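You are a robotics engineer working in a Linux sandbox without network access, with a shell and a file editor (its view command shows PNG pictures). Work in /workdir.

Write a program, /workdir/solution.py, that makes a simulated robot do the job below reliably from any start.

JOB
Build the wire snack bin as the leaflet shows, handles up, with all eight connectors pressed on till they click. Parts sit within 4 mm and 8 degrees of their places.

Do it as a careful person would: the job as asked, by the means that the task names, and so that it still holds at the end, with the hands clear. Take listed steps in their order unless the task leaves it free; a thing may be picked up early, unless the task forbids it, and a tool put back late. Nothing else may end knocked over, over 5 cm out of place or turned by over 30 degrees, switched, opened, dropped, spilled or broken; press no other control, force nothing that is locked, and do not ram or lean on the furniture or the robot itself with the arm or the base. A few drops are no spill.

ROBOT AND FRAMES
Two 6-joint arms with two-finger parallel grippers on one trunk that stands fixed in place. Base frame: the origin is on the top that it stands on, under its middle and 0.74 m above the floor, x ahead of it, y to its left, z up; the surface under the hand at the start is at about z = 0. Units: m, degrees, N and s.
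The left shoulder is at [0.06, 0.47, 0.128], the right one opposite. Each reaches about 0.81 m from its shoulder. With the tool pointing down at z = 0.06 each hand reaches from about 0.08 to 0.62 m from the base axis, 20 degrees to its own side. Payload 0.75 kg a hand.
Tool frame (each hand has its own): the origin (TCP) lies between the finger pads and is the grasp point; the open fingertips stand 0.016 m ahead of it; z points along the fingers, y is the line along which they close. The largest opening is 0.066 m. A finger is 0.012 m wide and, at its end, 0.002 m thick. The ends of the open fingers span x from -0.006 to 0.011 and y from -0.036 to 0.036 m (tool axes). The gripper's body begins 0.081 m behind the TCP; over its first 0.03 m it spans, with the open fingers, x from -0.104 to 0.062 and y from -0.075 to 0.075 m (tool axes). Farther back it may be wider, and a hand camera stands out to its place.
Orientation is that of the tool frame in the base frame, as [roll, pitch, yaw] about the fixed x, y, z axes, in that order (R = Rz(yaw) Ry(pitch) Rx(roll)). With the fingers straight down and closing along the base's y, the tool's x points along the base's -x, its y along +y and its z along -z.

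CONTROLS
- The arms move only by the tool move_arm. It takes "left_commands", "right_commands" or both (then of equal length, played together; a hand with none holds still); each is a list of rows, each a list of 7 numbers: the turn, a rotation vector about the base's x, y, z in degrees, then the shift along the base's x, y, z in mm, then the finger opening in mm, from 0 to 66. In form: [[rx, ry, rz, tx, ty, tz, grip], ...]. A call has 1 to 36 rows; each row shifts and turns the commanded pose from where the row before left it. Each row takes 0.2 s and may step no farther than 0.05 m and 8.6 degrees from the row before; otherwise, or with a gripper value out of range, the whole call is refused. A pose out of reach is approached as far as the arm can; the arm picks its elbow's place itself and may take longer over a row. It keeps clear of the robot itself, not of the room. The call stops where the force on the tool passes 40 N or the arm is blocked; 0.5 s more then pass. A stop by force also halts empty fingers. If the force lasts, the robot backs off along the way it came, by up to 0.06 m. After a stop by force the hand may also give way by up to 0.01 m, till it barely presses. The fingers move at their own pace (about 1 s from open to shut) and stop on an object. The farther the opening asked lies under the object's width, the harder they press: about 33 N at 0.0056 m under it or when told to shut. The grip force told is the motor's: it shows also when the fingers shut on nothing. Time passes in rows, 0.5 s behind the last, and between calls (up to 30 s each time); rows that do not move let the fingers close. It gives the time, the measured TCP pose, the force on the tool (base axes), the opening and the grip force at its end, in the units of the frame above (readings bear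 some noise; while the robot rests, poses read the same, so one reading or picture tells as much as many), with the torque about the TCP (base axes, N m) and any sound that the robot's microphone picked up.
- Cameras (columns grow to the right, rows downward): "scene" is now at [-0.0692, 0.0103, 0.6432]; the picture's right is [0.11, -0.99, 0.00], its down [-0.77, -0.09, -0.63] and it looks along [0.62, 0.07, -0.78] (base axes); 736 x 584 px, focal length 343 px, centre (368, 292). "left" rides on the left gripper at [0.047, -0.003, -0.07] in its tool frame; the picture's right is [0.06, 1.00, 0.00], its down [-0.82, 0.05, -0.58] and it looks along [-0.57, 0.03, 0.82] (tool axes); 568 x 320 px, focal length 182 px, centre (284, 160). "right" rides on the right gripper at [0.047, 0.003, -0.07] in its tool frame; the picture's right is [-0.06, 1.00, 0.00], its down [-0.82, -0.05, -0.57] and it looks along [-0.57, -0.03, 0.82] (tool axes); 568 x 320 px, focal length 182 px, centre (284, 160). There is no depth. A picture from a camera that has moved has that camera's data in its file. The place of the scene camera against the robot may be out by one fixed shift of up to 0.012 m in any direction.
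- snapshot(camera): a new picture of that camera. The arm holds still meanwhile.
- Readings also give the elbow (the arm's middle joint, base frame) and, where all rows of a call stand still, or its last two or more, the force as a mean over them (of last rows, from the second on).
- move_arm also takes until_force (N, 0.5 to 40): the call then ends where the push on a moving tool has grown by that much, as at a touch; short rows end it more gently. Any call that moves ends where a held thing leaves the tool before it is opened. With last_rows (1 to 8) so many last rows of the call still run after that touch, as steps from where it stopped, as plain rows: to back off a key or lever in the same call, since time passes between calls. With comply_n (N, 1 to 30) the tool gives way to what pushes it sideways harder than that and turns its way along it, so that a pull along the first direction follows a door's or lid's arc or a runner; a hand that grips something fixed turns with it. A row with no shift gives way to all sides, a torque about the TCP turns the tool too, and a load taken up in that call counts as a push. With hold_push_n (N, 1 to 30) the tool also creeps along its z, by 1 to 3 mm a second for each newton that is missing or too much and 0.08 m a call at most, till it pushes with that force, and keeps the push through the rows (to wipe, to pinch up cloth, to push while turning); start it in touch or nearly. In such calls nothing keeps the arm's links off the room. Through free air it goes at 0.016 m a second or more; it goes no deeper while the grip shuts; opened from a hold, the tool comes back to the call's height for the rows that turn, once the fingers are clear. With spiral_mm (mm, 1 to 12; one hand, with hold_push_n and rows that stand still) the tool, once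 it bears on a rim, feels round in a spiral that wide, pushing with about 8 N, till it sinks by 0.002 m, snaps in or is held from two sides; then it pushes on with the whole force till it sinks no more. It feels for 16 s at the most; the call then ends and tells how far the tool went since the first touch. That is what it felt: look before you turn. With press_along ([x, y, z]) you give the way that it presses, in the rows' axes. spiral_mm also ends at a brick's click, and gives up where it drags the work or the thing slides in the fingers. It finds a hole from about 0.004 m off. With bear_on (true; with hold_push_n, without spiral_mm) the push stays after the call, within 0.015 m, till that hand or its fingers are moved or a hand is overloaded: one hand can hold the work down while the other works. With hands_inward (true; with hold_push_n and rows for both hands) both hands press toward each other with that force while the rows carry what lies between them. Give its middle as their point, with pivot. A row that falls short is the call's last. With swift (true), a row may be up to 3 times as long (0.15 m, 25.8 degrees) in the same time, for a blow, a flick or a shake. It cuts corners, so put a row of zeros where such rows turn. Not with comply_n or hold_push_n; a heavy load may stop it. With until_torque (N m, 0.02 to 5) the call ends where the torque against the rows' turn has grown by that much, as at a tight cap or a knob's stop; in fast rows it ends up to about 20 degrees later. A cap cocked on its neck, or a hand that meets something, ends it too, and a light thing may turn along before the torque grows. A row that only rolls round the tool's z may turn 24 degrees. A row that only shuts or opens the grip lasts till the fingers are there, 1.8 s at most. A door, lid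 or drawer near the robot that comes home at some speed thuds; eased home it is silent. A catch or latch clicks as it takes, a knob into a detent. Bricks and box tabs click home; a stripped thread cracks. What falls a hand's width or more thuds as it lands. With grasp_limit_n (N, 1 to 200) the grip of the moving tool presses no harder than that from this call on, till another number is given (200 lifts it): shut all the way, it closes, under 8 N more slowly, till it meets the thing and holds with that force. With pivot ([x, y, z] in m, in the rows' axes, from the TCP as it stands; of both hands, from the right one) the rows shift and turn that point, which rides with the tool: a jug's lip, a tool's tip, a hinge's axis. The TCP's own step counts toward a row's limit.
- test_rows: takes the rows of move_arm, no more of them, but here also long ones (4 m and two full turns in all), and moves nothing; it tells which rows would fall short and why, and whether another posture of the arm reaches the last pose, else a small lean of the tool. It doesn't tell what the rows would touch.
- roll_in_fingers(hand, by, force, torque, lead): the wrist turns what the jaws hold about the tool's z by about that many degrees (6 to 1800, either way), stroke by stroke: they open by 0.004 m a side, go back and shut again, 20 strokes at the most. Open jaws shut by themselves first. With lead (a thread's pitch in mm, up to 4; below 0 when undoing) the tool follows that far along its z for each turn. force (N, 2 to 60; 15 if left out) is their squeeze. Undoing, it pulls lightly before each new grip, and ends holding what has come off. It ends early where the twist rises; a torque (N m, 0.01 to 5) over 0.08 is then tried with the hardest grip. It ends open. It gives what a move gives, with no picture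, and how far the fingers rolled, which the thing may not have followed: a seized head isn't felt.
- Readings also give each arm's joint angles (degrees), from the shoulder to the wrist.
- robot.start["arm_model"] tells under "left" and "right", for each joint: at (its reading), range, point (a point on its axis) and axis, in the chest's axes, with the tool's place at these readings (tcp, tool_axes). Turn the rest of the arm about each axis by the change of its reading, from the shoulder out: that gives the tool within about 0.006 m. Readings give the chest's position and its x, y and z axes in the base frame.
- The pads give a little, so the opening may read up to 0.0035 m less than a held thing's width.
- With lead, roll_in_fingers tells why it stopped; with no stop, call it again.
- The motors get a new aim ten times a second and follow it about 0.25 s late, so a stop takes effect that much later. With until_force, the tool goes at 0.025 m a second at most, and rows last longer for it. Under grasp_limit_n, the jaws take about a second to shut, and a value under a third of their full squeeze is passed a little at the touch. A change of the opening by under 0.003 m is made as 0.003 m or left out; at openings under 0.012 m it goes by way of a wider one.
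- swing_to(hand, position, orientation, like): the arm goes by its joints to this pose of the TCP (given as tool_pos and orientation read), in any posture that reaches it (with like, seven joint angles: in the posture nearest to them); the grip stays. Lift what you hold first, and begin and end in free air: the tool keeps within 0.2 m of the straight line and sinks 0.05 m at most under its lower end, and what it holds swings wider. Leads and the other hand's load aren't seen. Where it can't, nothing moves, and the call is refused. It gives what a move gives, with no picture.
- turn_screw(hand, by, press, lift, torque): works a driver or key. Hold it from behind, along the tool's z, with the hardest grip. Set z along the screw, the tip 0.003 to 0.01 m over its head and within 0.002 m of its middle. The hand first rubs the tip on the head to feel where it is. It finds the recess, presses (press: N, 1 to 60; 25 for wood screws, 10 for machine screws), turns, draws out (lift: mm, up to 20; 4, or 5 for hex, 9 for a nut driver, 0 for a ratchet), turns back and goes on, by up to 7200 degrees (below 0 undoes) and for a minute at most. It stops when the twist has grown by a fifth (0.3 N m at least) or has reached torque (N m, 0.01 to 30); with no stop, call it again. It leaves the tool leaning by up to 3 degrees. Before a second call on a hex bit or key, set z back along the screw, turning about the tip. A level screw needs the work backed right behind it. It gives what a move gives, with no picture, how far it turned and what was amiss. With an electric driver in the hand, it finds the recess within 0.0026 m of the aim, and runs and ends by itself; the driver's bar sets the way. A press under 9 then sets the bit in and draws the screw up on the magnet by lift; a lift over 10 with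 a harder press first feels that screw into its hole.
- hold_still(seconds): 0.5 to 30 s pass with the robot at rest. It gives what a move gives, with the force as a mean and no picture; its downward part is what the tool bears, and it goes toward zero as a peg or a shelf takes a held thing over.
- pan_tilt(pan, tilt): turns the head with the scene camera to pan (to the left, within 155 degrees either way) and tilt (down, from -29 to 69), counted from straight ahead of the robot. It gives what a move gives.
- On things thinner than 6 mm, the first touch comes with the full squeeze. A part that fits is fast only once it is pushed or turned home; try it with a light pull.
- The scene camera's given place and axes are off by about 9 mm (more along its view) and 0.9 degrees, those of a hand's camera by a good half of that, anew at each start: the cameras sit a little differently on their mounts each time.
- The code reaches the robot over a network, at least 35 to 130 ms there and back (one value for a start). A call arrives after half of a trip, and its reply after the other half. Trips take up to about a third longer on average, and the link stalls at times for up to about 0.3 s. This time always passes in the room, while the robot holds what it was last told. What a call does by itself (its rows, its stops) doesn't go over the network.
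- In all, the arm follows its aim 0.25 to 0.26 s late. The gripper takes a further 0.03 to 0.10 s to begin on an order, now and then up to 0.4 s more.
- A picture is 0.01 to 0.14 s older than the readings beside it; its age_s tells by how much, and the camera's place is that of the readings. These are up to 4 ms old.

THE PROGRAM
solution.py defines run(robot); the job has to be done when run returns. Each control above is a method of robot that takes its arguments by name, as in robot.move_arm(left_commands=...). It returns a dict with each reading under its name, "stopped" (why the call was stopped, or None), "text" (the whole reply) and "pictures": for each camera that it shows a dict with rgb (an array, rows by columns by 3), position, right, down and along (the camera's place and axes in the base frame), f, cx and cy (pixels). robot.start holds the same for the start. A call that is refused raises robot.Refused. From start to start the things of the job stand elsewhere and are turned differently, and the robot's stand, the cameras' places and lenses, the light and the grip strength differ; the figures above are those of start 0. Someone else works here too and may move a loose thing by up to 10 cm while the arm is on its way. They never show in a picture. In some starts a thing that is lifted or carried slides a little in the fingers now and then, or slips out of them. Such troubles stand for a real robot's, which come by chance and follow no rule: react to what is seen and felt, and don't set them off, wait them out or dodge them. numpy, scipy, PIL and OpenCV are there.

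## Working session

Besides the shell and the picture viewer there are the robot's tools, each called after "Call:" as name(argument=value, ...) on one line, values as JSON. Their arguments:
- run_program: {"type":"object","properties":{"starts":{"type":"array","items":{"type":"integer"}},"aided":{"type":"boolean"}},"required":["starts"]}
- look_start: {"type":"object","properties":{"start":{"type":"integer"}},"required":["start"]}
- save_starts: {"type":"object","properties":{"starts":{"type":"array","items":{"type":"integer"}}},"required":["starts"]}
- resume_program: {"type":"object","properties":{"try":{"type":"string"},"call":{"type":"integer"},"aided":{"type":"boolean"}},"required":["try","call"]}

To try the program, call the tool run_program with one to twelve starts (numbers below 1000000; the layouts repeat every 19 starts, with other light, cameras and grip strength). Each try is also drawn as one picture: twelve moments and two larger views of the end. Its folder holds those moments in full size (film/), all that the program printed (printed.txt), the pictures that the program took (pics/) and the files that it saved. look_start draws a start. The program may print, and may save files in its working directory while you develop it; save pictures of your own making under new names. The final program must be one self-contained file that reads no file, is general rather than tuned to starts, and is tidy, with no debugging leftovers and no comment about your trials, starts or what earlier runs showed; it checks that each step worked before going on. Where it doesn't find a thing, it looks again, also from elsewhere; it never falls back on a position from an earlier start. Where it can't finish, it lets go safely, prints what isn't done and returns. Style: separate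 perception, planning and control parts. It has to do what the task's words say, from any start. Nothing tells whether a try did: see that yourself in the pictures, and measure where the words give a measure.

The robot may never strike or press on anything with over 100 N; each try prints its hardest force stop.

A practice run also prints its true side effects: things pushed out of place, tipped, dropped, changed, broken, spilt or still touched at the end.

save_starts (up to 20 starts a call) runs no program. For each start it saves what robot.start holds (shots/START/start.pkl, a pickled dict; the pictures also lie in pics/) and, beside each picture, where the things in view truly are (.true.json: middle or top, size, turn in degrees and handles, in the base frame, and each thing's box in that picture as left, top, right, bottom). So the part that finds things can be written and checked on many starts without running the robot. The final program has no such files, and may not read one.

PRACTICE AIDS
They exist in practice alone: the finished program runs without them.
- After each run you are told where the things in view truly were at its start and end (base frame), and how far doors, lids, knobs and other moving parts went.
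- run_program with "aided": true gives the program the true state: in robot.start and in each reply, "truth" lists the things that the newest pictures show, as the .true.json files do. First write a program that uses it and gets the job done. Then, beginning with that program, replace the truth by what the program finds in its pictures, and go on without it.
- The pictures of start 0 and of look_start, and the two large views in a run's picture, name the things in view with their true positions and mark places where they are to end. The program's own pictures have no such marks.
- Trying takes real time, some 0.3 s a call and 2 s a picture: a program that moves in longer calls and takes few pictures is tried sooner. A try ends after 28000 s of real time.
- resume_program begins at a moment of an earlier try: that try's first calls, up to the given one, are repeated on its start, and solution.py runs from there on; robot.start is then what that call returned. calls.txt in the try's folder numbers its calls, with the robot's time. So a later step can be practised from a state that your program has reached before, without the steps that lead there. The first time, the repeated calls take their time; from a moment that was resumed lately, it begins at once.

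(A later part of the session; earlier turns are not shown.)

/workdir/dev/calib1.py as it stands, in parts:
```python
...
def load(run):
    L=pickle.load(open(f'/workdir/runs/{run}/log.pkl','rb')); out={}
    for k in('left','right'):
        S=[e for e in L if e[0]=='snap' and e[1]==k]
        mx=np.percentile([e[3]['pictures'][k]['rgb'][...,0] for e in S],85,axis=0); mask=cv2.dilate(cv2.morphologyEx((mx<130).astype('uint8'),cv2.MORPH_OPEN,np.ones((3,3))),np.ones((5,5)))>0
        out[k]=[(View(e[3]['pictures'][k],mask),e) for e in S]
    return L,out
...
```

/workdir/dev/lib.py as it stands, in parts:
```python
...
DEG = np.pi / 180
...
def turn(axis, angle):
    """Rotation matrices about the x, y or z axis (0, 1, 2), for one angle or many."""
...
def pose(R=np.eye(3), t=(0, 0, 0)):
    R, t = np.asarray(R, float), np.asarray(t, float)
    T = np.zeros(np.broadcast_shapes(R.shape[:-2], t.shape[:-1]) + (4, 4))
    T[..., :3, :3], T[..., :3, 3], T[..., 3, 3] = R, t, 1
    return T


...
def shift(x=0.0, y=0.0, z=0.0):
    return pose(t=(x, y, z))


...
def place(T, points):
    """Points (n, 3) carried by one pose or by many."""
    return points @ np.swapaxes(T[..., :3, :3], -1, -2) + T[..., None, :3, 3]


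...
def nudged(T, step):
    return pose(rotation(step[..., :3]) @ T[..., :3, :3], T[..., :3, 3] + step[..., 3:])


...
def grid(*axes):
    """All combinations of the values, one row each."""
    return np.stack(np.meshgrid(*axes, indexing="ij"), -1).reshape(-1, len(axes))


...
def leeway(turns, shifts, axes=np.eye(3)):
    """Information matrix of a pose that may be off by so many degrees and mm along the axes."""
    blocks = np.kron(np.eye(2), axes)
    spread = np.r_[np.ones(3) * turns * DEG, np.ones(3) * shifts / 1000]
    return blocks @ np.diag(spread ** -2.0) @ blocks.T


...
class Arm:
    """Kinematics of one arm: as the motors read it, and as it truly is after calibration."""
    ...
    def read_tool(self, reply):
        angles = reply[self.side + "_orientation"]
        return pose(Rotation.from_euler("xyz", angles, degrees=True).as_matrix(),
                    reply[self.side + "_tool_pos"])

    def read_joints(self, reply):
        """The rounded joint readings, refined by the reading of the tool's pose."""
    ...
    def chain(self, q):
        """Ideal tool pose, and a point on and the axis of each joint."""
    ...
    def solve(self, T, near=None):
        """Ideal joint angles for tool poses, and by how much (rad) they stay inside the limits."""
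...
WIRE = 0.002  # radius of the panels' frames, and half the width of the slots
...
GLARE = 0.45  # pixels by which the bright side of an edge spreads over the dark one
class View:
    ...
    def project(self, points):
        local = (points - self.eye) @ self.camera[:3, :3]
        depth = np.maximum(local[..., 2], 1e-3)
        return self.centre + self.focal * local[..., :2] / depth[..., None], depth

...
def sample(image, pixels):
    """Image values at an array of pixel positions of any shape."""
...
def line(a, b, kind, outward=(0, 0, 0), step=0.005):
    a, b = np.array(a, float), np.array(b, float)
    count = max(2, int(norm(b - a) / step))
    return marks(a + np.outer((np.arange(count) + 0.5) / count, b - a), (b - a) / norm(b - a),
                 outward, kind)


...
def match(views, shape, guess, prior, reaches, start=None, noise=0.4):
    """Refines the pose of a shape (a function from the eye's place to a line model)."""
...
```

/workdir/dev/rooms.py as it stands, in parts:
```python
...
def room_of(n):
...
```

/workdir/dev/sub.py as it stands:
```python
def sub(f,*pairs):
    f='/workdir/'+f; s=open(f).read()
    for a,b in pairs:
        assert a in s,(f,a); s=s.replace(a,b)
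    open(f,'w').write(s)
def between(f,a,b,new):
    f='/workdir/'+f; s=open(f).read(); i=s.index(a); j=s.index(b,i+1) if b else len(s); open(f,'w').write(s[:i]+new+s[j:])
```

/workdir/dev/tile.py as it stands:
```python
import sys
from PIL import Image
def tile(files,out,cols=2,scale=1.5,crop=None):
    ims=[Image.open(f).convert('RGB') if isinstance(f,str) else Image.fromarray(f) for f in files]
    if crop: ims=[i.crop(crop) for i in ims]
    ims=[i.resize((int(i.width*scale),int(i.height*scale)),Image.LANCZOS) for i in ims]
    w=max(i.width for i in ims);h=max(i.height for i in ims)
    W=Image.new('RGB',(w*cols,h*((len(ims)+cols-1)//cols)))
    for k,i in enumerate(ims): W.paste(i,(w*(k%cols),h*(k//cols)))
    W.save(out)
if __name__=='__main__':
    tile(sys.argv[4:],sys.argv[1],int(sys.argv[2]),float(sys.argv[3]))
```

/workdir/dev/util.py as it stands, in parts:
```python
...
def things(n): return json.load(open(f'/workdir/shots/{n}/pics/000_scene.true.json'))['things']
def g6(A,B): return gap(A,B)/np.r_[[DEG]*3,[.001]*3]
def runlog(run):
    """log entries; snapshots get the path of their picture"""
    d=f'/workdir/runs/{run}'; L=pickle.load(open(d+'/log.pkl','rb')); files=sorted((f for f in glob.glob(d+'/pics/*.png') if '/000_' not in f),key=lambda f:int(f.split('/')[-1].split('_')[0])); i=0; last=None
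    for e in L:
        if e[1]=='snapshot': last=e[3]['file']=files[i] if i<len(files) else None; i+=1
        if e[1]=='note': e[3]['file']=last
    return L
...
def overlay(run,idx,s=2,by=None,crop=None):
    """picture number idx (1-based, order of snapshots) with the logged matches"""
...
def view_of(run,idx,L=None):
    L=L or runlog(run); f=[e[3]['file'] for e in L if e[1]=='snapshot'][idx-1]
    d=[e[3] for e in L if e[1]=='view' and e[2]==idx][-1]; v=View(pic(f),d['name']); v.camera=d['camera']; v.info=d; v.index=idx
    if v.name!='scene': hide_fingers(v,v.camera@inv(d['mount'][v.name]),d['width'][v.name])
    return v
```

View /workdir/pics/a.png

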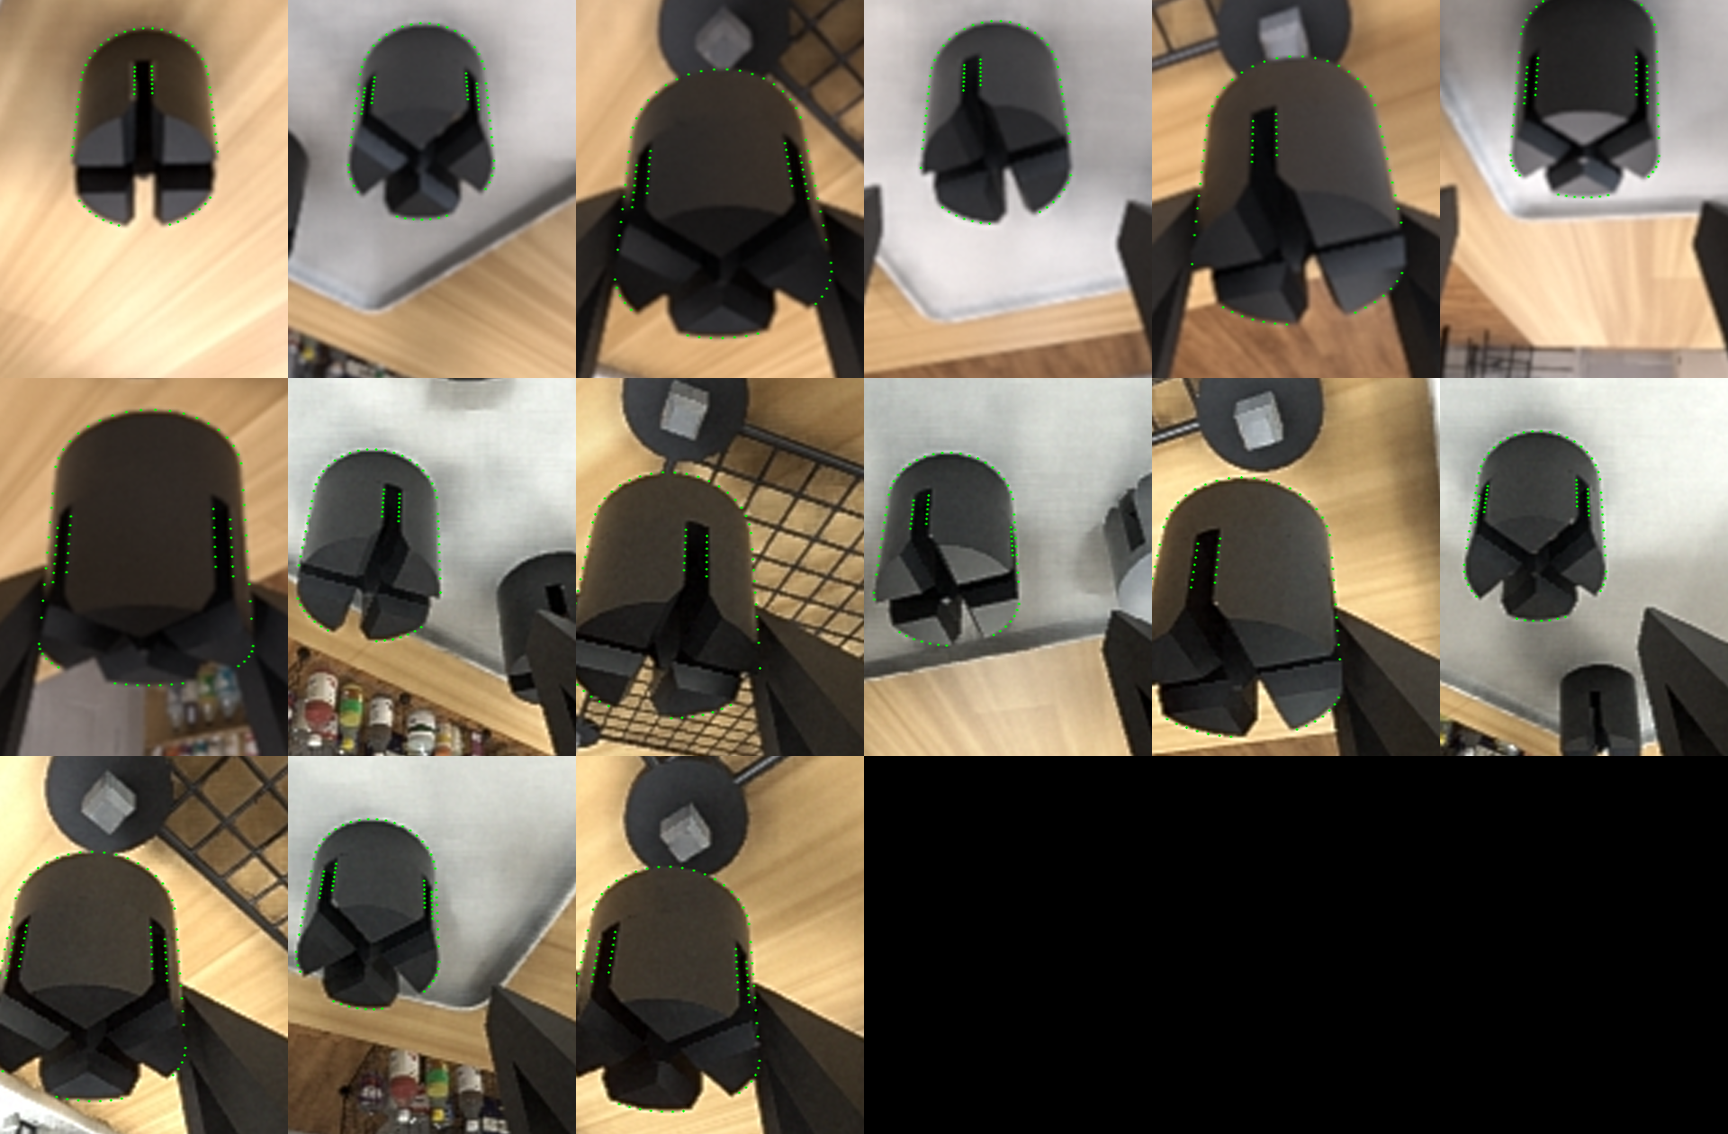

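```bash
cd /workdir; cat >> dev/util.py <<'E'
def joint_log(run,side):
    st=pickle.load(open(f'/workdir/runs/{run}/start.pkl','rb')); A=Arm(st,side); aim=A.read_joints(st); T=A.chain(aim)[0]; out=[]
    for e in runlog(run):
        if e[1]=='move_arm' and side+'_commands' in e[2]:
            for r in e[2][side+'_commands']: T=nudged(T,np.r_[np.array(r[:3])*DEG,np.array(r[3:6])/1000])
            q=A.read_joints(e[3])
            if e[3]['stopped']: T=A.chain(q)[0]
            out.append((e[0],A.solve(T,q)[0],q,np.array(e[3][side+'_ft_force']),len(e[2][side+'_commands'])))
    return out
E
cat > /tmp/t1.py <<'E'
import sys; sys.path.insert(0,'/workdir/dev')
from util import *
J=joint_log('009_start8','left')
for a,b in zip(J,J[1:]):
    if 104<=b[0]<=110 or 133<=b[0]<=147 or 172<=b[0]<=179: print(b[0],'daim',(b[1]-a[1])/DEG,'dq',(b[2]-a[2])/DEG,'lag',(b[1]-b[2])/DEG)
E
python /tmp/t1.py | sed 's/  */ /g'
```

```text
104 daim [-0.3 4.42 1.84 1.91 -4.06 -1.54] dq [-0.3 2.04 1.83 1.61 -3.89 -1.2 ] lag [-0.65 0.85 -0.63 1.61 -0.08 -1.52]
105 daim [-0.01 0.44 0.32 0. -0.84 -0.08] dq [-0.11 0.51 0.2 0.1 -0.71 -0.19] lag [-0.56 0.78 -0.51 1.51 -0.21 -1.41]
106 daim [-0. 0.21 0.34 0.18 -0.64 -0.18] dq [-0.07 0.08 0.5 0.2 -0.8 -0.1 ] lag [-0.49 0.9 -0.67 1.49 -0.05 -1.48]
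107 daim [-0. 0.41 0.05 0.21 -0.34 -0.32] dq [ 0.01 0.46 0.16 0.01 -0.62 0. ] lag [-0.5 0.84 -0.78 1.69 0.23 -1.8 ]
108 daim [ 0. 0.26 0.12 0.15 -0.27 -0.26] dq [ 0.01 0.33 0.13 -0.01 -0.48 -0.01] lag [-0.5 0.77 -0.79 1.85 0.45 -2.05]
109 daim [ 0. 0.21 0.18 0.12 -0.26 -0.2 ] dq [ 0.01 0.18 0.19 0.9 -0.11 -1.1 ] lag [-0.51 0.8 -0.8 1.06 0.3 -1.15]
110 daim [-0. 0.29 0.2 0. -0.49 -0. ] dq [-0.03 0.13 0.22 0.01 -0.39 -0.09] lag [-0.48 0.96 -0.82 1.05 0.19 -1.06]
133 daim [ 0.68 2.25 -0.29 -2.08 -1.12 3.38] dq [ 0.4 1.92 -0.33 -1.9 -0.44 3.31] lag [-0.12 0.45 -1.35 0.8 0.38 -0.57]
134 daim [ 0.12 0.77 0. 0. -0.32 -0. ] dq [ 0.2 0.77 -0.01 -0.28 -0.29 0.31] lag [-0.2 0.45 -1.34 1.08 0.35 -0.88]
135 daim [ 0.01 0.31 0. -0. -0.17 0. ] dq [ 0.04 0.32 0.02 -0.02 -0.2 0.07] lag [-0.23 0.44 -1.36 1.1 0.38 -0.95]
136 daim [-0. 0.3 -0. -0.04 -0.15 -0.44] dq [ 0.03 0.27 -0.02 0.19 -0.1 -0.39] lag [-0.26 0.47 -1.33 0.87 0.32 -0.99]
137 daim [ 0. 0.25 0. -0.34 -0.13 0.66] dq [ 0.02 0.24 -0.06 -0.19 -0.19 0.5 ] lag [-0.28 0.48 -1.27 0.72 0.38 -0.84]
138 daim [ 0. 0.24 -0. -0.21 -0. -0. ] dq [ 0.01 0.21 0.02 -0.4 -0.29 0.1 ] lag [-0.29 0.5 -1.29 0.91 0.67 -0.94]
139 daim [ 0.04 0. -0. -0. 0.81 0.07] dq [-0.01 0.07 -0.03 -0.09 0.78 0.01] lag [-0.25 0.43 -1.26 1.01 0.7 -0.87]
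140 daim [ 0.07 0.07 -0. 0. -1. 0.15] dq [ 0.2 0.17 -0.13 -0.21 -0.41 0.4 ] lag [-0.38 0.34 -1.13 1.21 0.11 -1.13]
141 daim [-0.65 0.02 -0. 1.55 -0. -1.53] dq [-0.42 0.04 -0.06 1.41 -0.28 -1.59] lag [-0.61 0.32 -1.07 1.35 0.39 -1.07]
142 daim [-0.09 -0. 0. -0. 0.85 0.41] dq [-0.19 -0. -0. 0.41 0.2 0.09] lag [-0.51 0.32 -1.07 0.94 1.04 -0.74]
143 daim [-0.02 0.01 -0. -0. 0.14 -0.68] dq [ 0. 0.07 -0.14 -0.1 0.68 -0.2 ] lag [-0.52 0.27 -0.93 1.05 0.5 -1.22]
144 daim [ 0. 0.06 0. 0.01 -0.89 -0.05] dq [-0.02 0.04 -0.06 -0.02 -0.58 -0.1 ] lag [-0.51 0.28 -0.87 1.07 0.19 -1.17]
145 daim [-0. -0. 0. 0.06 0.78 -0. ] dq [ 0.01 0.02 -0. -0.09 0.29 0.01] lag [-0.52 0.27 -0.87 1.22 0.68 -1.18]
146 daim [ 0. 0.26 -0.09 0.13 -0. 0. ] dq [-0.01 0.05 -0.04 0.09 0.19 -0.01] lag [-0.51 0.48 -0.92 1.26 0.49 -1.17]
147 daim [-0. 0.25 0. 0.07 -0.81 0. ] dq [-0.01 0.09 -0. -0. -0.1 -0. ] lag [-0.5 0.64 -0.92 1.32 -0.22 -1.17]
172 daim [-0.52 1.11 3.31 0.88 -3.81 0.26] dq [-0.41 1.08 2.72 -0.1 -4.17 1.21] lag [-0.66 -0.03 -0.19 1.93 -0.24 -1.73]
173 daim [-0.1 0.3 0.17 0.45 -0.16 -0.99] dq [-0.19 0.32 0.07 0.81 -0.13 -1.19] lag [-0.57 -0.04 -0.09 1.58 -0.28 -1.52]
174 daim [-0.03 0.21 0.21 -0. -0.38 0.46] dq [-0.01 0.1 0.42 -0.52 -0.28 0.98] lag [-0.6 0.06 -0.31 2.1 -0.38 -2.04]
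175 daim [ 0. 0.27 0.14 0.2 -0.64 -0.7 ] dq [ 0. 0.29 0.19 0.01 -0.42 -0.3 ] lag [-0.6 0.05 -0.36 2.29 -0.59 -2.44]
176 daim [-0. 0.25 0.08 0.03 -0.55 0. ] dq [-0.02 0.16 0.17 0.51 -0.91 -0.58] lag [-0.59 0.14 -0.45 1.82 -0.24 -1.86]
177 daim [-0.12 -0. 0.12 -0. 0. 0.43] dq [-0.05 0.04 0.12 -0.31 0.01 0.67] lag [-0.66 0.1 -0.45 2.13 -0.25 -2.11]
178 daim [-0.01 0.23 0. -0. -0.09 -0.44] dq [-0.09 0.06 0.37 0.12 -0.62 -0.48] lag [-0.58 0.28 -0.82 2.01 0.28 -2.07]
179 daim [-0. 0.23 0. 0. -0.07 0.53] dq [-0.11 0.14 0.04 0.09 0.02 0.29] lag [-0.46 0.37 -0.85 1.92 0.19 -1.84]
```

```bash
cd /workdir; cat > /tmp/t1.py <<'E'
import sys; sys.path.insert(0,'/workdir/dev')
from util import *
st=pickle.load(open('/workdir/runs/009_start8/start.pkl','rb')); A=Arm(st,'left')
for run in '009_start8','009_start1':
  J=joint_log(run,'left'); L={e[0]:e for e in runlog(run) if e[1]=='move_arm'}
  for a,b in zip(J,J[1:]):
    if abs(b[1]-a[1]).max()<1e-5: print('zero',b[0],(b[2]-a[2])/DEG,L[b[0]][2]['left_commands'][0][6])
  for a,b in zip(J,J[1:]):
    if run[-1]=='8' and (104<=b[0]<=110 or 172<=b[0]<=179): print(b[0],L[b[0]][3]['left_joint angles'],b[2]/DEG,'lag cart',g6(A.chain(b[2])[0],A.chain(b[1])[0]),'read-model',g6(A.chain(b[2])[0],A.read_tool(L[b[0]][3])))
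E
python /tmp/t1.py | sed 's/  */ /g'
```

```text
zero 32 [ 0.01 0.01 -0.08 0. 0.02 0. ] 66.0
zero 42 [ 0.01 0.09 0.08 -0.17 0.09 0.11] 48.0
zero 47 [-0.29 0. 0.18 0.39 -0.01 -0.21] 0.0
zero 73 [ 0.01 0.78 -0.09 -0.22 0.3 -0.02] 48.0
zero 81 [ 0.08 0.11 -0.08 -0.12 0.01 0.39] 0.0
zero 86 [ 0. -0.11 0.11 0. 0.21 -0.81] 48.0
zero 88 [-0. -0.2 -0.03 -0.29 0.07 0.51] 66.0
zero 95 [ 0.02 0.09 0.03 0.1 -0.08 -0.19] 48.0
zero 100 [ 0. 0.11 -0.09 0.51 0. -0.49] 0.0
zero 121 [-0.02 0.05 -0.06 -0. 0.61 -0. ] 48.0
zero 129 [-0.04 0.08 -0.08 0.21 -0.08 -0.08] 0.0
zero 160 [ 0.15 0.28 -0.11 -0.17 -0.1 0.01] 48.0
zero 168 [ 0.01 0.1 -0.01 -0. -0. -0.01] 0.0
zero 193 [-0.01 -0.04 0.03 -0. 0. 0.09] 48.0
104 [53.0, 17.5, 0.0, 101.3, 1.3, 39.6, -3.4] [-53.01 17.48 101.33 -1.31 39.62 3.39] lag cart [ 0.63 -0.59 -0.01 0.18 -3.49 -3.45] read-model [-0.01 -0.01 0.06 -0.33 0.24 0.13]
105 [53.1, 18.0, 0.0, 101.5, 1.2, 38.9, -3.2] [-53.11 18. 101.53 -1.21 38.92 3.19] lag cart [ 0.53 -0.6 0.01 0.45 -3.02 -3.37] read-model [-0.03 0.01 0.02 -0.26 0.16 0.03]
106 [53.2, 18.1, 0.0, 102.0, 1.0, 38.1, -3.1] [-53.19 18.08 102.03 -1.02 38.12 3.09] lag cart [ 0.59 -0.49 0.14 1.03 -2.92 -3.65] read-model [-0.06 0.06 0.02 -0.18 0.3 0.13]
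107 [53.2, 18.6, 0.0, 102.2, 1.0, 37.5, -3.1] [-53.18 18.55 102.19 -1. 37.5 3.09] lag cart [ 0.7 -0.46 0.31 1.15 -2.57 -2.91] read-model [-0.02 -0.01 0.04 -0.08 0.2 0.29]
108 [53.2, 18.9, 0.0, 102.3, 1.0, 37.0, -3.1] [-53.17 18.87 102.32 -1.01 37.02 3.07] lag cart [ 0.83 -0.41 0.44 1.01 -2. -2.54] read-model [ 0.01 -0. 0.11 -0.16 0.25 0.19]
109 [53.2, 19.1, 0.0, 102.5, 0.1, 36.9, -2.0] [-53.16 19.05 102.51 -0.11 36.9 1.98] lag cart [ 0.52 -0.21 0.01 -0.06 -3.42 -2.56] read-model [-0.05 -0.06 0.1 -0.2 0.35 0.2 ]
110 [53.2, 19.2, 0.0, 102.7, 0.1, 36.5, -1.9] [-53.2 19.19 102.73 -0.1 36.51 1.89] lag cart [ 0.57 -0.21 -0.04 0.26 -3.44 -3.71] read-model [-0.01 -0.06 0.06 -0.25 0.23 0.07]
172 [34.4, 42.1, 0.0, 64.1, 20.3, 39.4, -33.1] [-34.42 42.08 64.14 -20.31 39.44 33.1 ] lag cart [ 0.68 -0.57 0.25 -1.32 -3. 0.72] read-model [-0.01 0.05 -0.02 -0.48 0.31 0.15]
173 [34.6, 42.4, 0.0, 64.2, 19.5, 39.3, -31.9] [-34.6 42.4 64.21 -19.5 39.31 31.9 ] lag cart [ 0.5 -0.46 0.27 -1.27 -2.72 0.58] read-model [-0.03 0.02 -0.05 -0.11 0.13 0.01]
174 [34.6, 42.5, 0.0, 64.6, 20.0, 39.0, -32.9] [-34.61 42.5 64.63 -20.02 39.03 32.88] lag cart [ 0.62 -0.65 0.53 -0.01 -2.55 0.67] read-model [-0.05 0.09 -0. -0.29 0.19 0.08]
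175 [34.6, 42.8, 0.0, 64.8, 20.0, 38.6, -32.6] [-34.61 42.79 64.83 -20.02 38.61 32.59] lag cart [ 0.47 -0.8 0.84 0.99 -2.62 1.58] read-model [-0.08 -0.03 0.06 -0.44 0.24 0.03]
176 [34.6, 43.0, 0.0, 65.0, 19.5, 37.7, -32.0] [-34.62 42.94 64.99 -19.51 37.7 32. ] lag cart [ 0.45 -0.53 0.41 -0.2 -3.24 0.82] read-model [-0.07 -0.05 -0.02 -0.38 0.21 0.19]
177 [34.7, 43.0, 0.0, 65.1, 19.8, 37.7, -32.7] [-34.67 42.98 65.12 -19.82 37.71 32.68] lag cart [ 0.59 -0.62 0.44 -0.34 -3.33 1.04] read-model [-0.07 0.03 0.07 -0.24 0.26 0.09]
178 [34.8, 43.1, 0.0, 65.5, 19.7, 37.1, -32.2] [-34.76 43.04 65.48 -19.7 37.09 32.2 ] lag cart [ 0.64 -0.29 0.35 -0.25 -3.19 0.76] read-model [-0.05 -0.04 0.02 -0.17 0.31 0.2 ]
179 [34.9, 43.2, 0.0, 65.5, 19.6, 37.1, -32.5] [-34.88 43.18 65.52 -19.61 37.11 32.49] lag cart [ 0.64 -0.39 0.33 0.73 -2.47 0.2 ] read-model [-0.08 -0.02 0.02 -0.31 0.34 0.05]
zero 33 [ 0.01 -0.06 0.04 0. 0.01 0. ] 66.0
zero 44 [ 0.09 0.02 -0.09 0. -0.2 0. ] 48.0
zero 49 [ 0. 0. -0.01 -0.1 -0.01 -0.01] 0.0
zero 71 [-0.03 0.27 -0.03 0.01 0.39 -0.01] 48.0
zero 79 [-0.05 -0.01 0.1 0.17 -0.19 -0.02] 0.0
zero 84 [ 0.02 -0.2 0.11 0.32 -0.08 0. ] 48.0
zero 86 [-0.11 -0.11 -0.1 -0.02 0.11 -0.11] 66.0
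zero 93 [ 0.01 0. -0.01 0.1 -0. -0.01] 48.0
zero 98 [ 0.01 0.04 0.04 -0.08 -0.07 0.1 ] 0.0
zero 127 [ 0. 0.11 -0.08 -0. 0.12 -0.5 ] 48.0
zero 135 [ 0.05 0.01 0.02 0.08 -0.19 0.1 ] 0.0
zero 157 [ 0. 0.72 0.01 -0.12 0.31 -0.01] 48.0
zero 165 [-0.01 0.26 -0.03 -0.3 0.38 0.21] 0.0
zero 191 [-0. 0.62 0.11 -0.21 -0.49 0.09] 48.0
```

```bash
cd /workdir
cat > /tmp/t1.py <<'E'
import sys; sys.path.insert(0,'/workdir/dev')
from util import *
tile([overlay('009_start8',i,1,by=[]) for i in range(30,35)]+[overlay('009_start1',31,1,by=[])],'pics/a.png',2,1.5)
for t in things(8):
    if 'panel' in t['name']: print(t)
E
python /tmp/t1.py
```

```text
{'name': 'wire floor panel', 'centre': [0.493, 0.085, 0.008], 'size': [0.256, 0.186, 0.016], 'yaw': 148.0, 'tilt': 0, 'foot_top_z': [0.0, 0.016], 'box': [297, 233, 393, 310]}
{'name': 'long wire panel', 'centre': [0.516, -0.285, 0.073], 'size': [0.214, 0.004, 0.138], 'yaw': 178.0, 'tilt': 2, 'foot_top_z': [0.004, 0.142], 'box': [465, 210, 488, 290]}
{'name': 'short wire panel', 'centre': [0.518, -0.238, 0.062], 'size': [0.144, 0.004, 0.115], 'yaw': 178.0, 'tilt': 2, 'foot_top_z': [0.004, 0.119], 'box': [451, 217, 467, 279]}
{'name': 'long wire panel', 'centre': [0.52, -0.19, 0.073], 'size': [0.214, 0.004, 0.138], 'yaw': 178.0, 'tilt': 2, 'foot_top_z': [0.004, 0.142], 'box': [435, 209, 449, 288]}
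{'name': 'short wire panel', 'centre': [0.521, -0.142, 0.062], 'size': [0.144, 0.004, 0.115], 'yaw': 178.0, 'tilt': 2, 'foot_top_z': [0.004, 0.119], 'box': [421, 216, 429, 278]}
{'name': 'panel tray', 'centre': [0.518, -0.216, 0.011], 'size': [0.21, 0.27, 0.022], 'yaw': 88.0, 'tilt': 0, 'foot_top_z': [0.0, 0.022], 'box': [411, 230, 490, 300]}
```

View /workdir/pics/a.png

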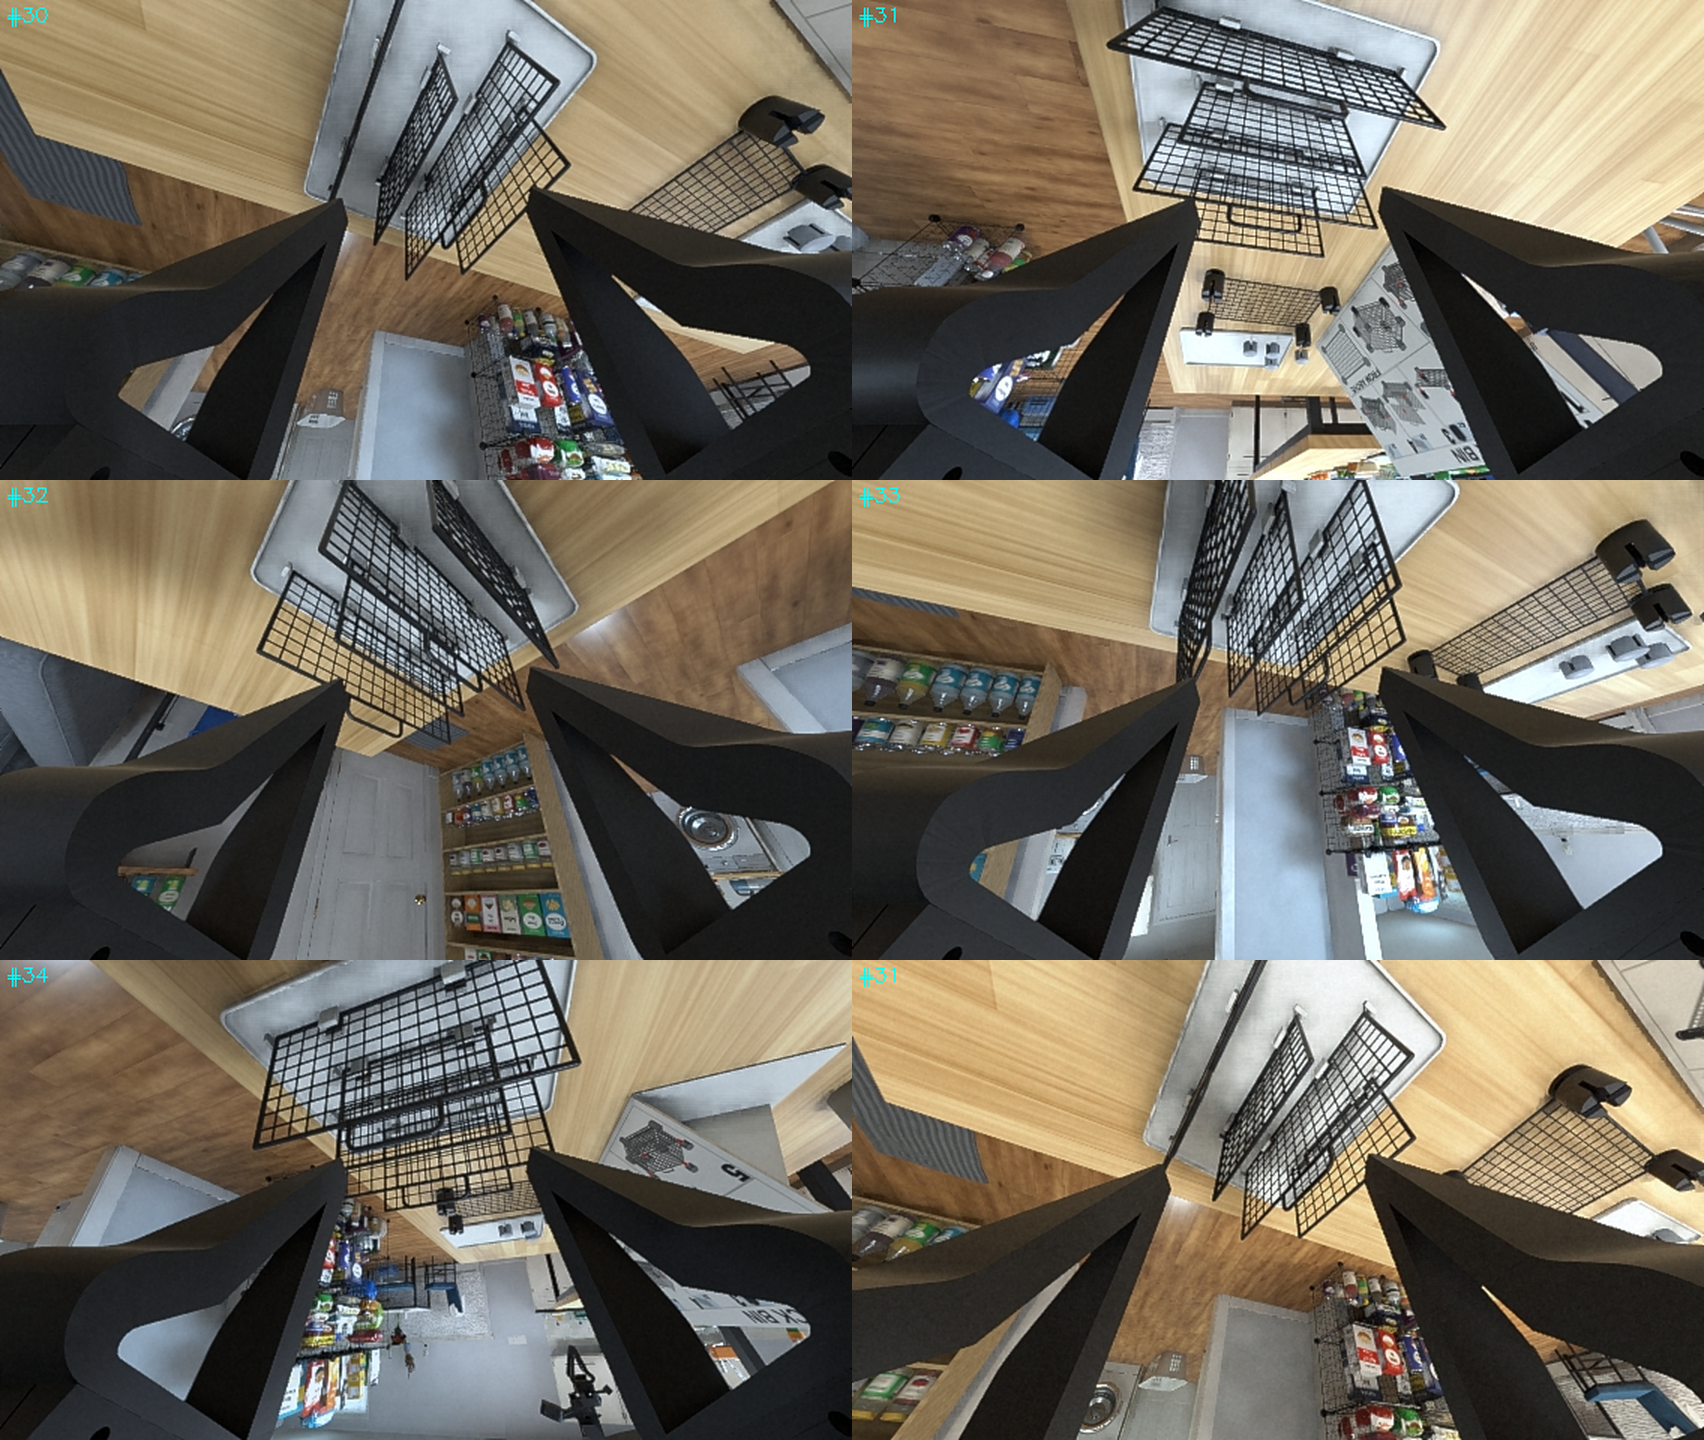

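```bash
cd /workdir; cat > /tmp/t1.py <<'E'
import sys; sys.path.insert(0,'/workdir/dev')
from rooms import *
def frame(K,eye):
    h=K.length/2-WIRE; t=K.height-WIRE
    return np.vstack([line([-h+.005,0,t],[h-.005,0,t],WIRE),line([-h+.005,0,WIRE],[h-.005,0,WIRE],WIRE)]+[line([s*h,0,.01],[s*h,0,t-.005],WIRE) for s in(-1,1)])
run='009_start8'; R,A,B=room_of(8); L=runlog(run); V=[view_of(run,i,L) for i in range(30,35)]
P=[p for p in R.loose if not p.kind.slots]; ims=[]
for p in P:
    g=shift(-.0065,.001,-.0017)@p.pose
    m=max((match(V,partial(frame,p.kind),g@pose(turn(0,a*DEG)),leeway([2,.5,1],[4,3,2]),(4,3,2)) for a in(-2,2)),key=lambda m:m.count); print(p.kind.name,m.share,g6(p.pose,m.pose)); p.pose=m.pose
for p,v in (P[0],V[4]),(P[0],V[1]),(P[3],V[3]),(P[3],V[0]):
    T=match([v],partial(frame,p.kind),p.pose,leeway(1,2),(3,2)).pose
    xs=np.arange(-115,115,.3)/1000; zs=np.arange(145,-5,-.3)/1000; G=grid(zs,0,xs)[:,::-1]
    im=sample(v.rgb,v.project(place(T,G))[0]).reshape(len(zs),len(xs),3).astype('uint8').copy()
    for k in range(-110,111,10): cv2.line(im,(int((k+115)/.3),0),(int((k+115)/.3),8 if k%50 else 18),(255,0,0))
    for k in range(0,145,10): cv2.line(im,(0,int((145-k)/.3)),(8 if k%50 else 18,int((145-k)/.3)),(255,0,0))
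    ims.append(im); g=im.astype(float).mean(2)
    from scipy.signal import find_peaks
    a=-g[(zs>.05)&(zs<.108)].mean(0); b=-g[:,abs(xs)<.06].mean(1); c=-g[(zs>.118)&(zs<.128)].mean(0); d=-g[:,abs(xs)<.02].mean(1)
    print(xs[find_peaks(a,prominence=18)[0]]*1000,zs[find_peaks(b,prominence=14)[0]]*1000,xs[find_peaks(c,prominence=40)[0]]*1000,zs[find_peaks(d,prominence=30)[0]][:2]*1000)
tile(ims,'pics/a.png',2,1)
E
python /tmp/t1.py
```

```text
long panel 0.7371794871794872 [-1.78  0.01 -0.16 -6.93 -0.14 -1.96]
short panel 0.5908045977011495 [-2.2   0.22  0.51 -6.97 -0.06 -2.76]
long panel 0.6545454545454545 [-2.53  0.24 -0.11 -7.15 -0.61 -2.35]
short panel 0.7219512195121951 [-2.01 -0.18 -0.14 -6.09 -0.59 -1.37]
[-105.1  -91.   -77.2  -63.1  -49.   -35.5  -26.2  -21.1  -16.3   -7.     3.8    6.8   14.    20.9   24.2   34.7   44.6   49.1   54.5   63.2   77.    81.8   91.1  104.6] [141.7 136.3 133.6 126.1 111.7 106.  102.1  99.1  96.1  85.3  75.7  70.9  65.5  57.4  43.3  29.2  15.4   0.7] [-36.7 -30.1 -26.8 -21.7 -16.3 -13.3  -6.1   3.5  10.1  14.   17.9  24.2  26.   29.9  34.4  41.9  44.6  50.   54.5  57.8  64.7  73.7  81.8] [141.7 133.9]
[-106.   -91.   -77.2  -63.1  -49.   -35.2  -21.1   -7.3    6.8   20.9   35.    48.8   62.9   77.    91.1  105.8] [140.5 132.4 110.5  98.5  84.1  70.   55.6  40.9  25.9   6.1] [-46.  -30.7  13.4  28.7  64.4] [140.2 132.7]
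[-101.8  -69.7  -55.3  -41.8  -27.4  -13.9    0.2   14.    22.4   28.1   42.2   56.    60.8   70.1   79.1] [112.9  99.1  85.   70.6  63.7  56.2  43.9  36.4  26.2  13.6   5.5  -0.8] [-57.7  45.8] [112.9  99.1]
[-70.  -56.2 -42.1 -28.  -14.2  -0.1  14.   28.1  41.9  56.   70.1] [112.9  99.1  85.   70.9  56.8  43.   24.4   3.1] [41.] [112.9  99.1]
```

View /workdir/pics/a.png

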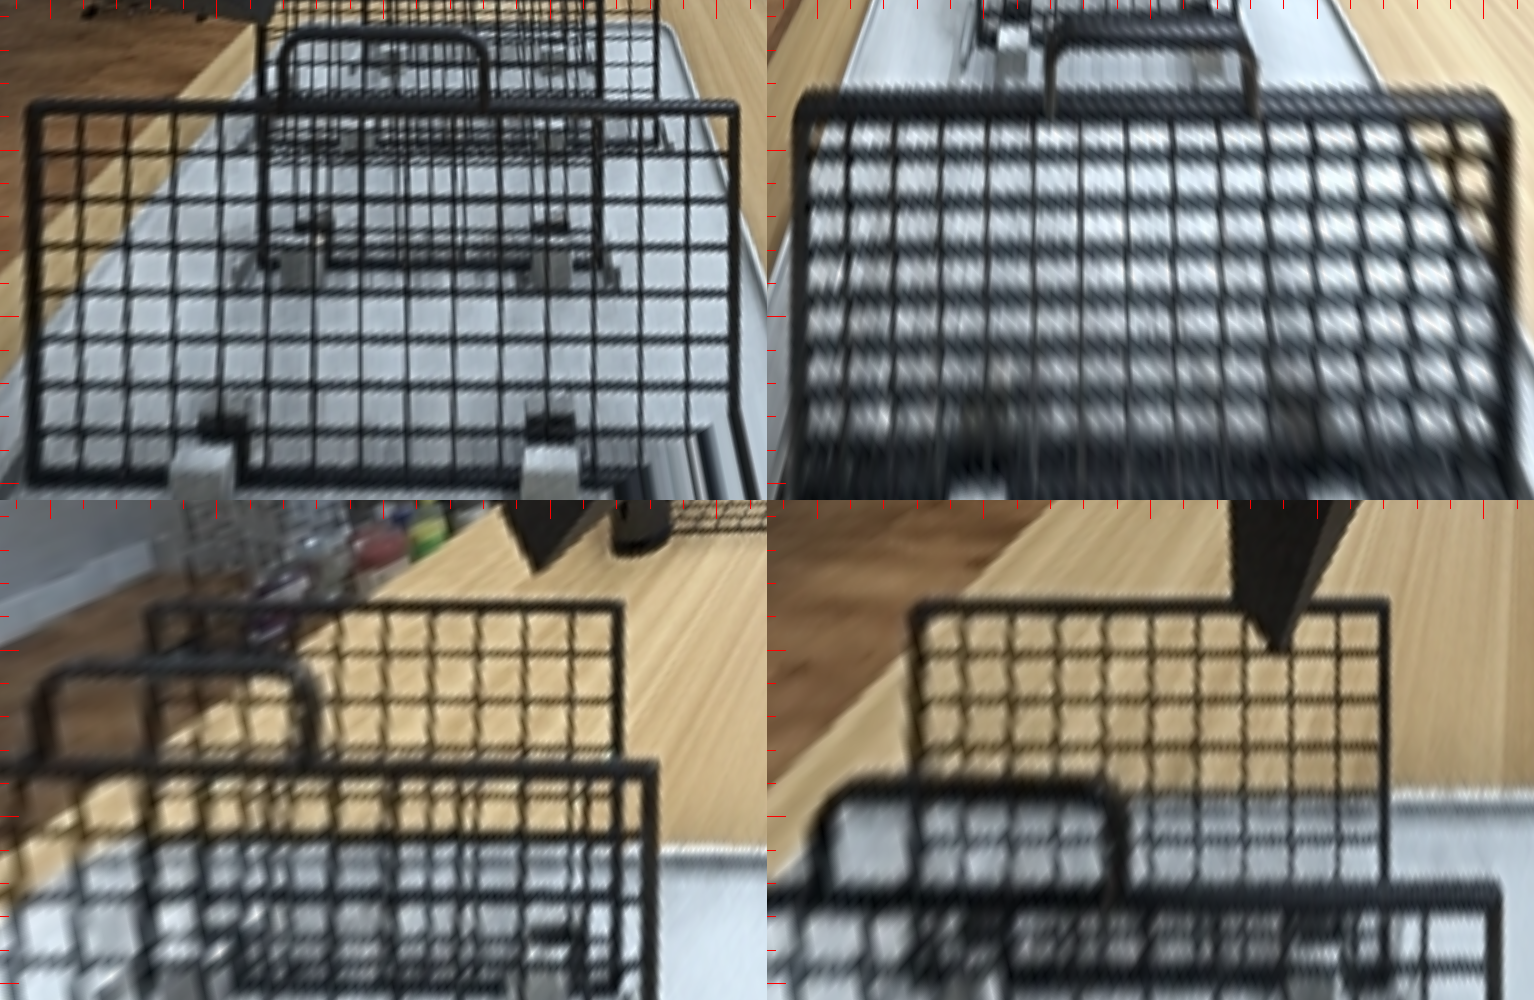

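```bash
cd /workdir; cat > /tmp/t1.py <<'E'
import sys; sys.path.insert(0,'/workdir/dev')
from util import *
L=runlog('009_start8')
for e in L:
    if e[1]=='move_arm' and e[0] in(117,): print({k:v for k,v in e[3].items() if k not in('truth','text')}); print(e[3]['text'][-400:])
for e in L:
    if e[1]=='snapshot' and e[0]>195: print(e[3].keys(), [t for t in e[3]['truth'] if 'foot' in t['name']][:2]); break
E
python /tmp/t1.py
```

```text
{'stopped': None, 'time': 195.4, 'left_tool_pos': [0.3485, 0.0827, 0.0394], 'left_orientation': [179.4, 22.0, 124.6], 'left_ft_force': [5.1, -4.9, 17.2], 'left_torque': [-0.09, -0.12, -0.01], 'left_width': 0.0349, 'left_grip_force': 28.9, 'left_joint angles': [53.2, 19.9, 0.0, 103.6, 0.3, 34.6, -2.3], 'left_elbow': [0.1548, 0.3439, 0.39], 'right_tool_pos': [0.3684, -0.473, 0.3228], 'right_orientation': [-178.7, 7.0, 178.6], 'right_ft_force': [-0.2, 0.5, 0.4], 'right_torque': [-0.02, 0.01, -0.01], 'right_width': 0.0661, 'right_grip_force': 0.0, 'right_joint angles': [0.4, -11.8, 0.0, 84.9, -1.5, 100.0, 1.5], 'right_elbow': [0.0569, -0.4701, 0.4341], "left joints allow a turn about the tool's z of": [170.0, -170.0], 'chest position': [-0.0, -0.0, 0.1282], 'chest axes': [[1.0, 0.0, 0.0002], [0.0, 1.0, 0.0], [-0.0002, 0.0, 1.0]], 'head pan, tilt': [2.7, 53.1], 'heard': 'snap'}
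 0.5, 0.4]
right_torque: [-0.02, 0.01, -0.01]
right_width: 0.0661
right_grip_force: 0.0
right_joint angles: [0.4, -11.8, 0.0, 84.9, -1.5, 100.0, 1.5]
right_elbow: [0.0569, -0.4701, 0.4341]
left joints allow a turn about the tool's z of: [170.0, -170.0]
chest position: [-0.0, -0.0, 0.1282]
chest axes: [[1.0, 0.0, 0.0002], [0.0, 1.0, 0.0], [-0.0002, 0.0, 1.0]]
head pan, tilt: [2.7, 53.1]
heard: snap
dict_keys(['stopped', 'text', 'taken', 'truth', 'file']) [{'name': 'foot connector', 'centre': [0.366, 0.241, 0.026], 'size': [0.036, 0.036, 0.035], 'yaw': -4.0, 'tilt': 2, 'foot_top_z': [0.008, 0.045]}, {'name': 'foot connector', 'centre': [0.57, 0.07, 0.029], 'size': [0.036, 0.036, 0.035], 'yaw': 180.0, 'tilt': 2, 'foot_top_z': [0.011, 0.047]}]
```

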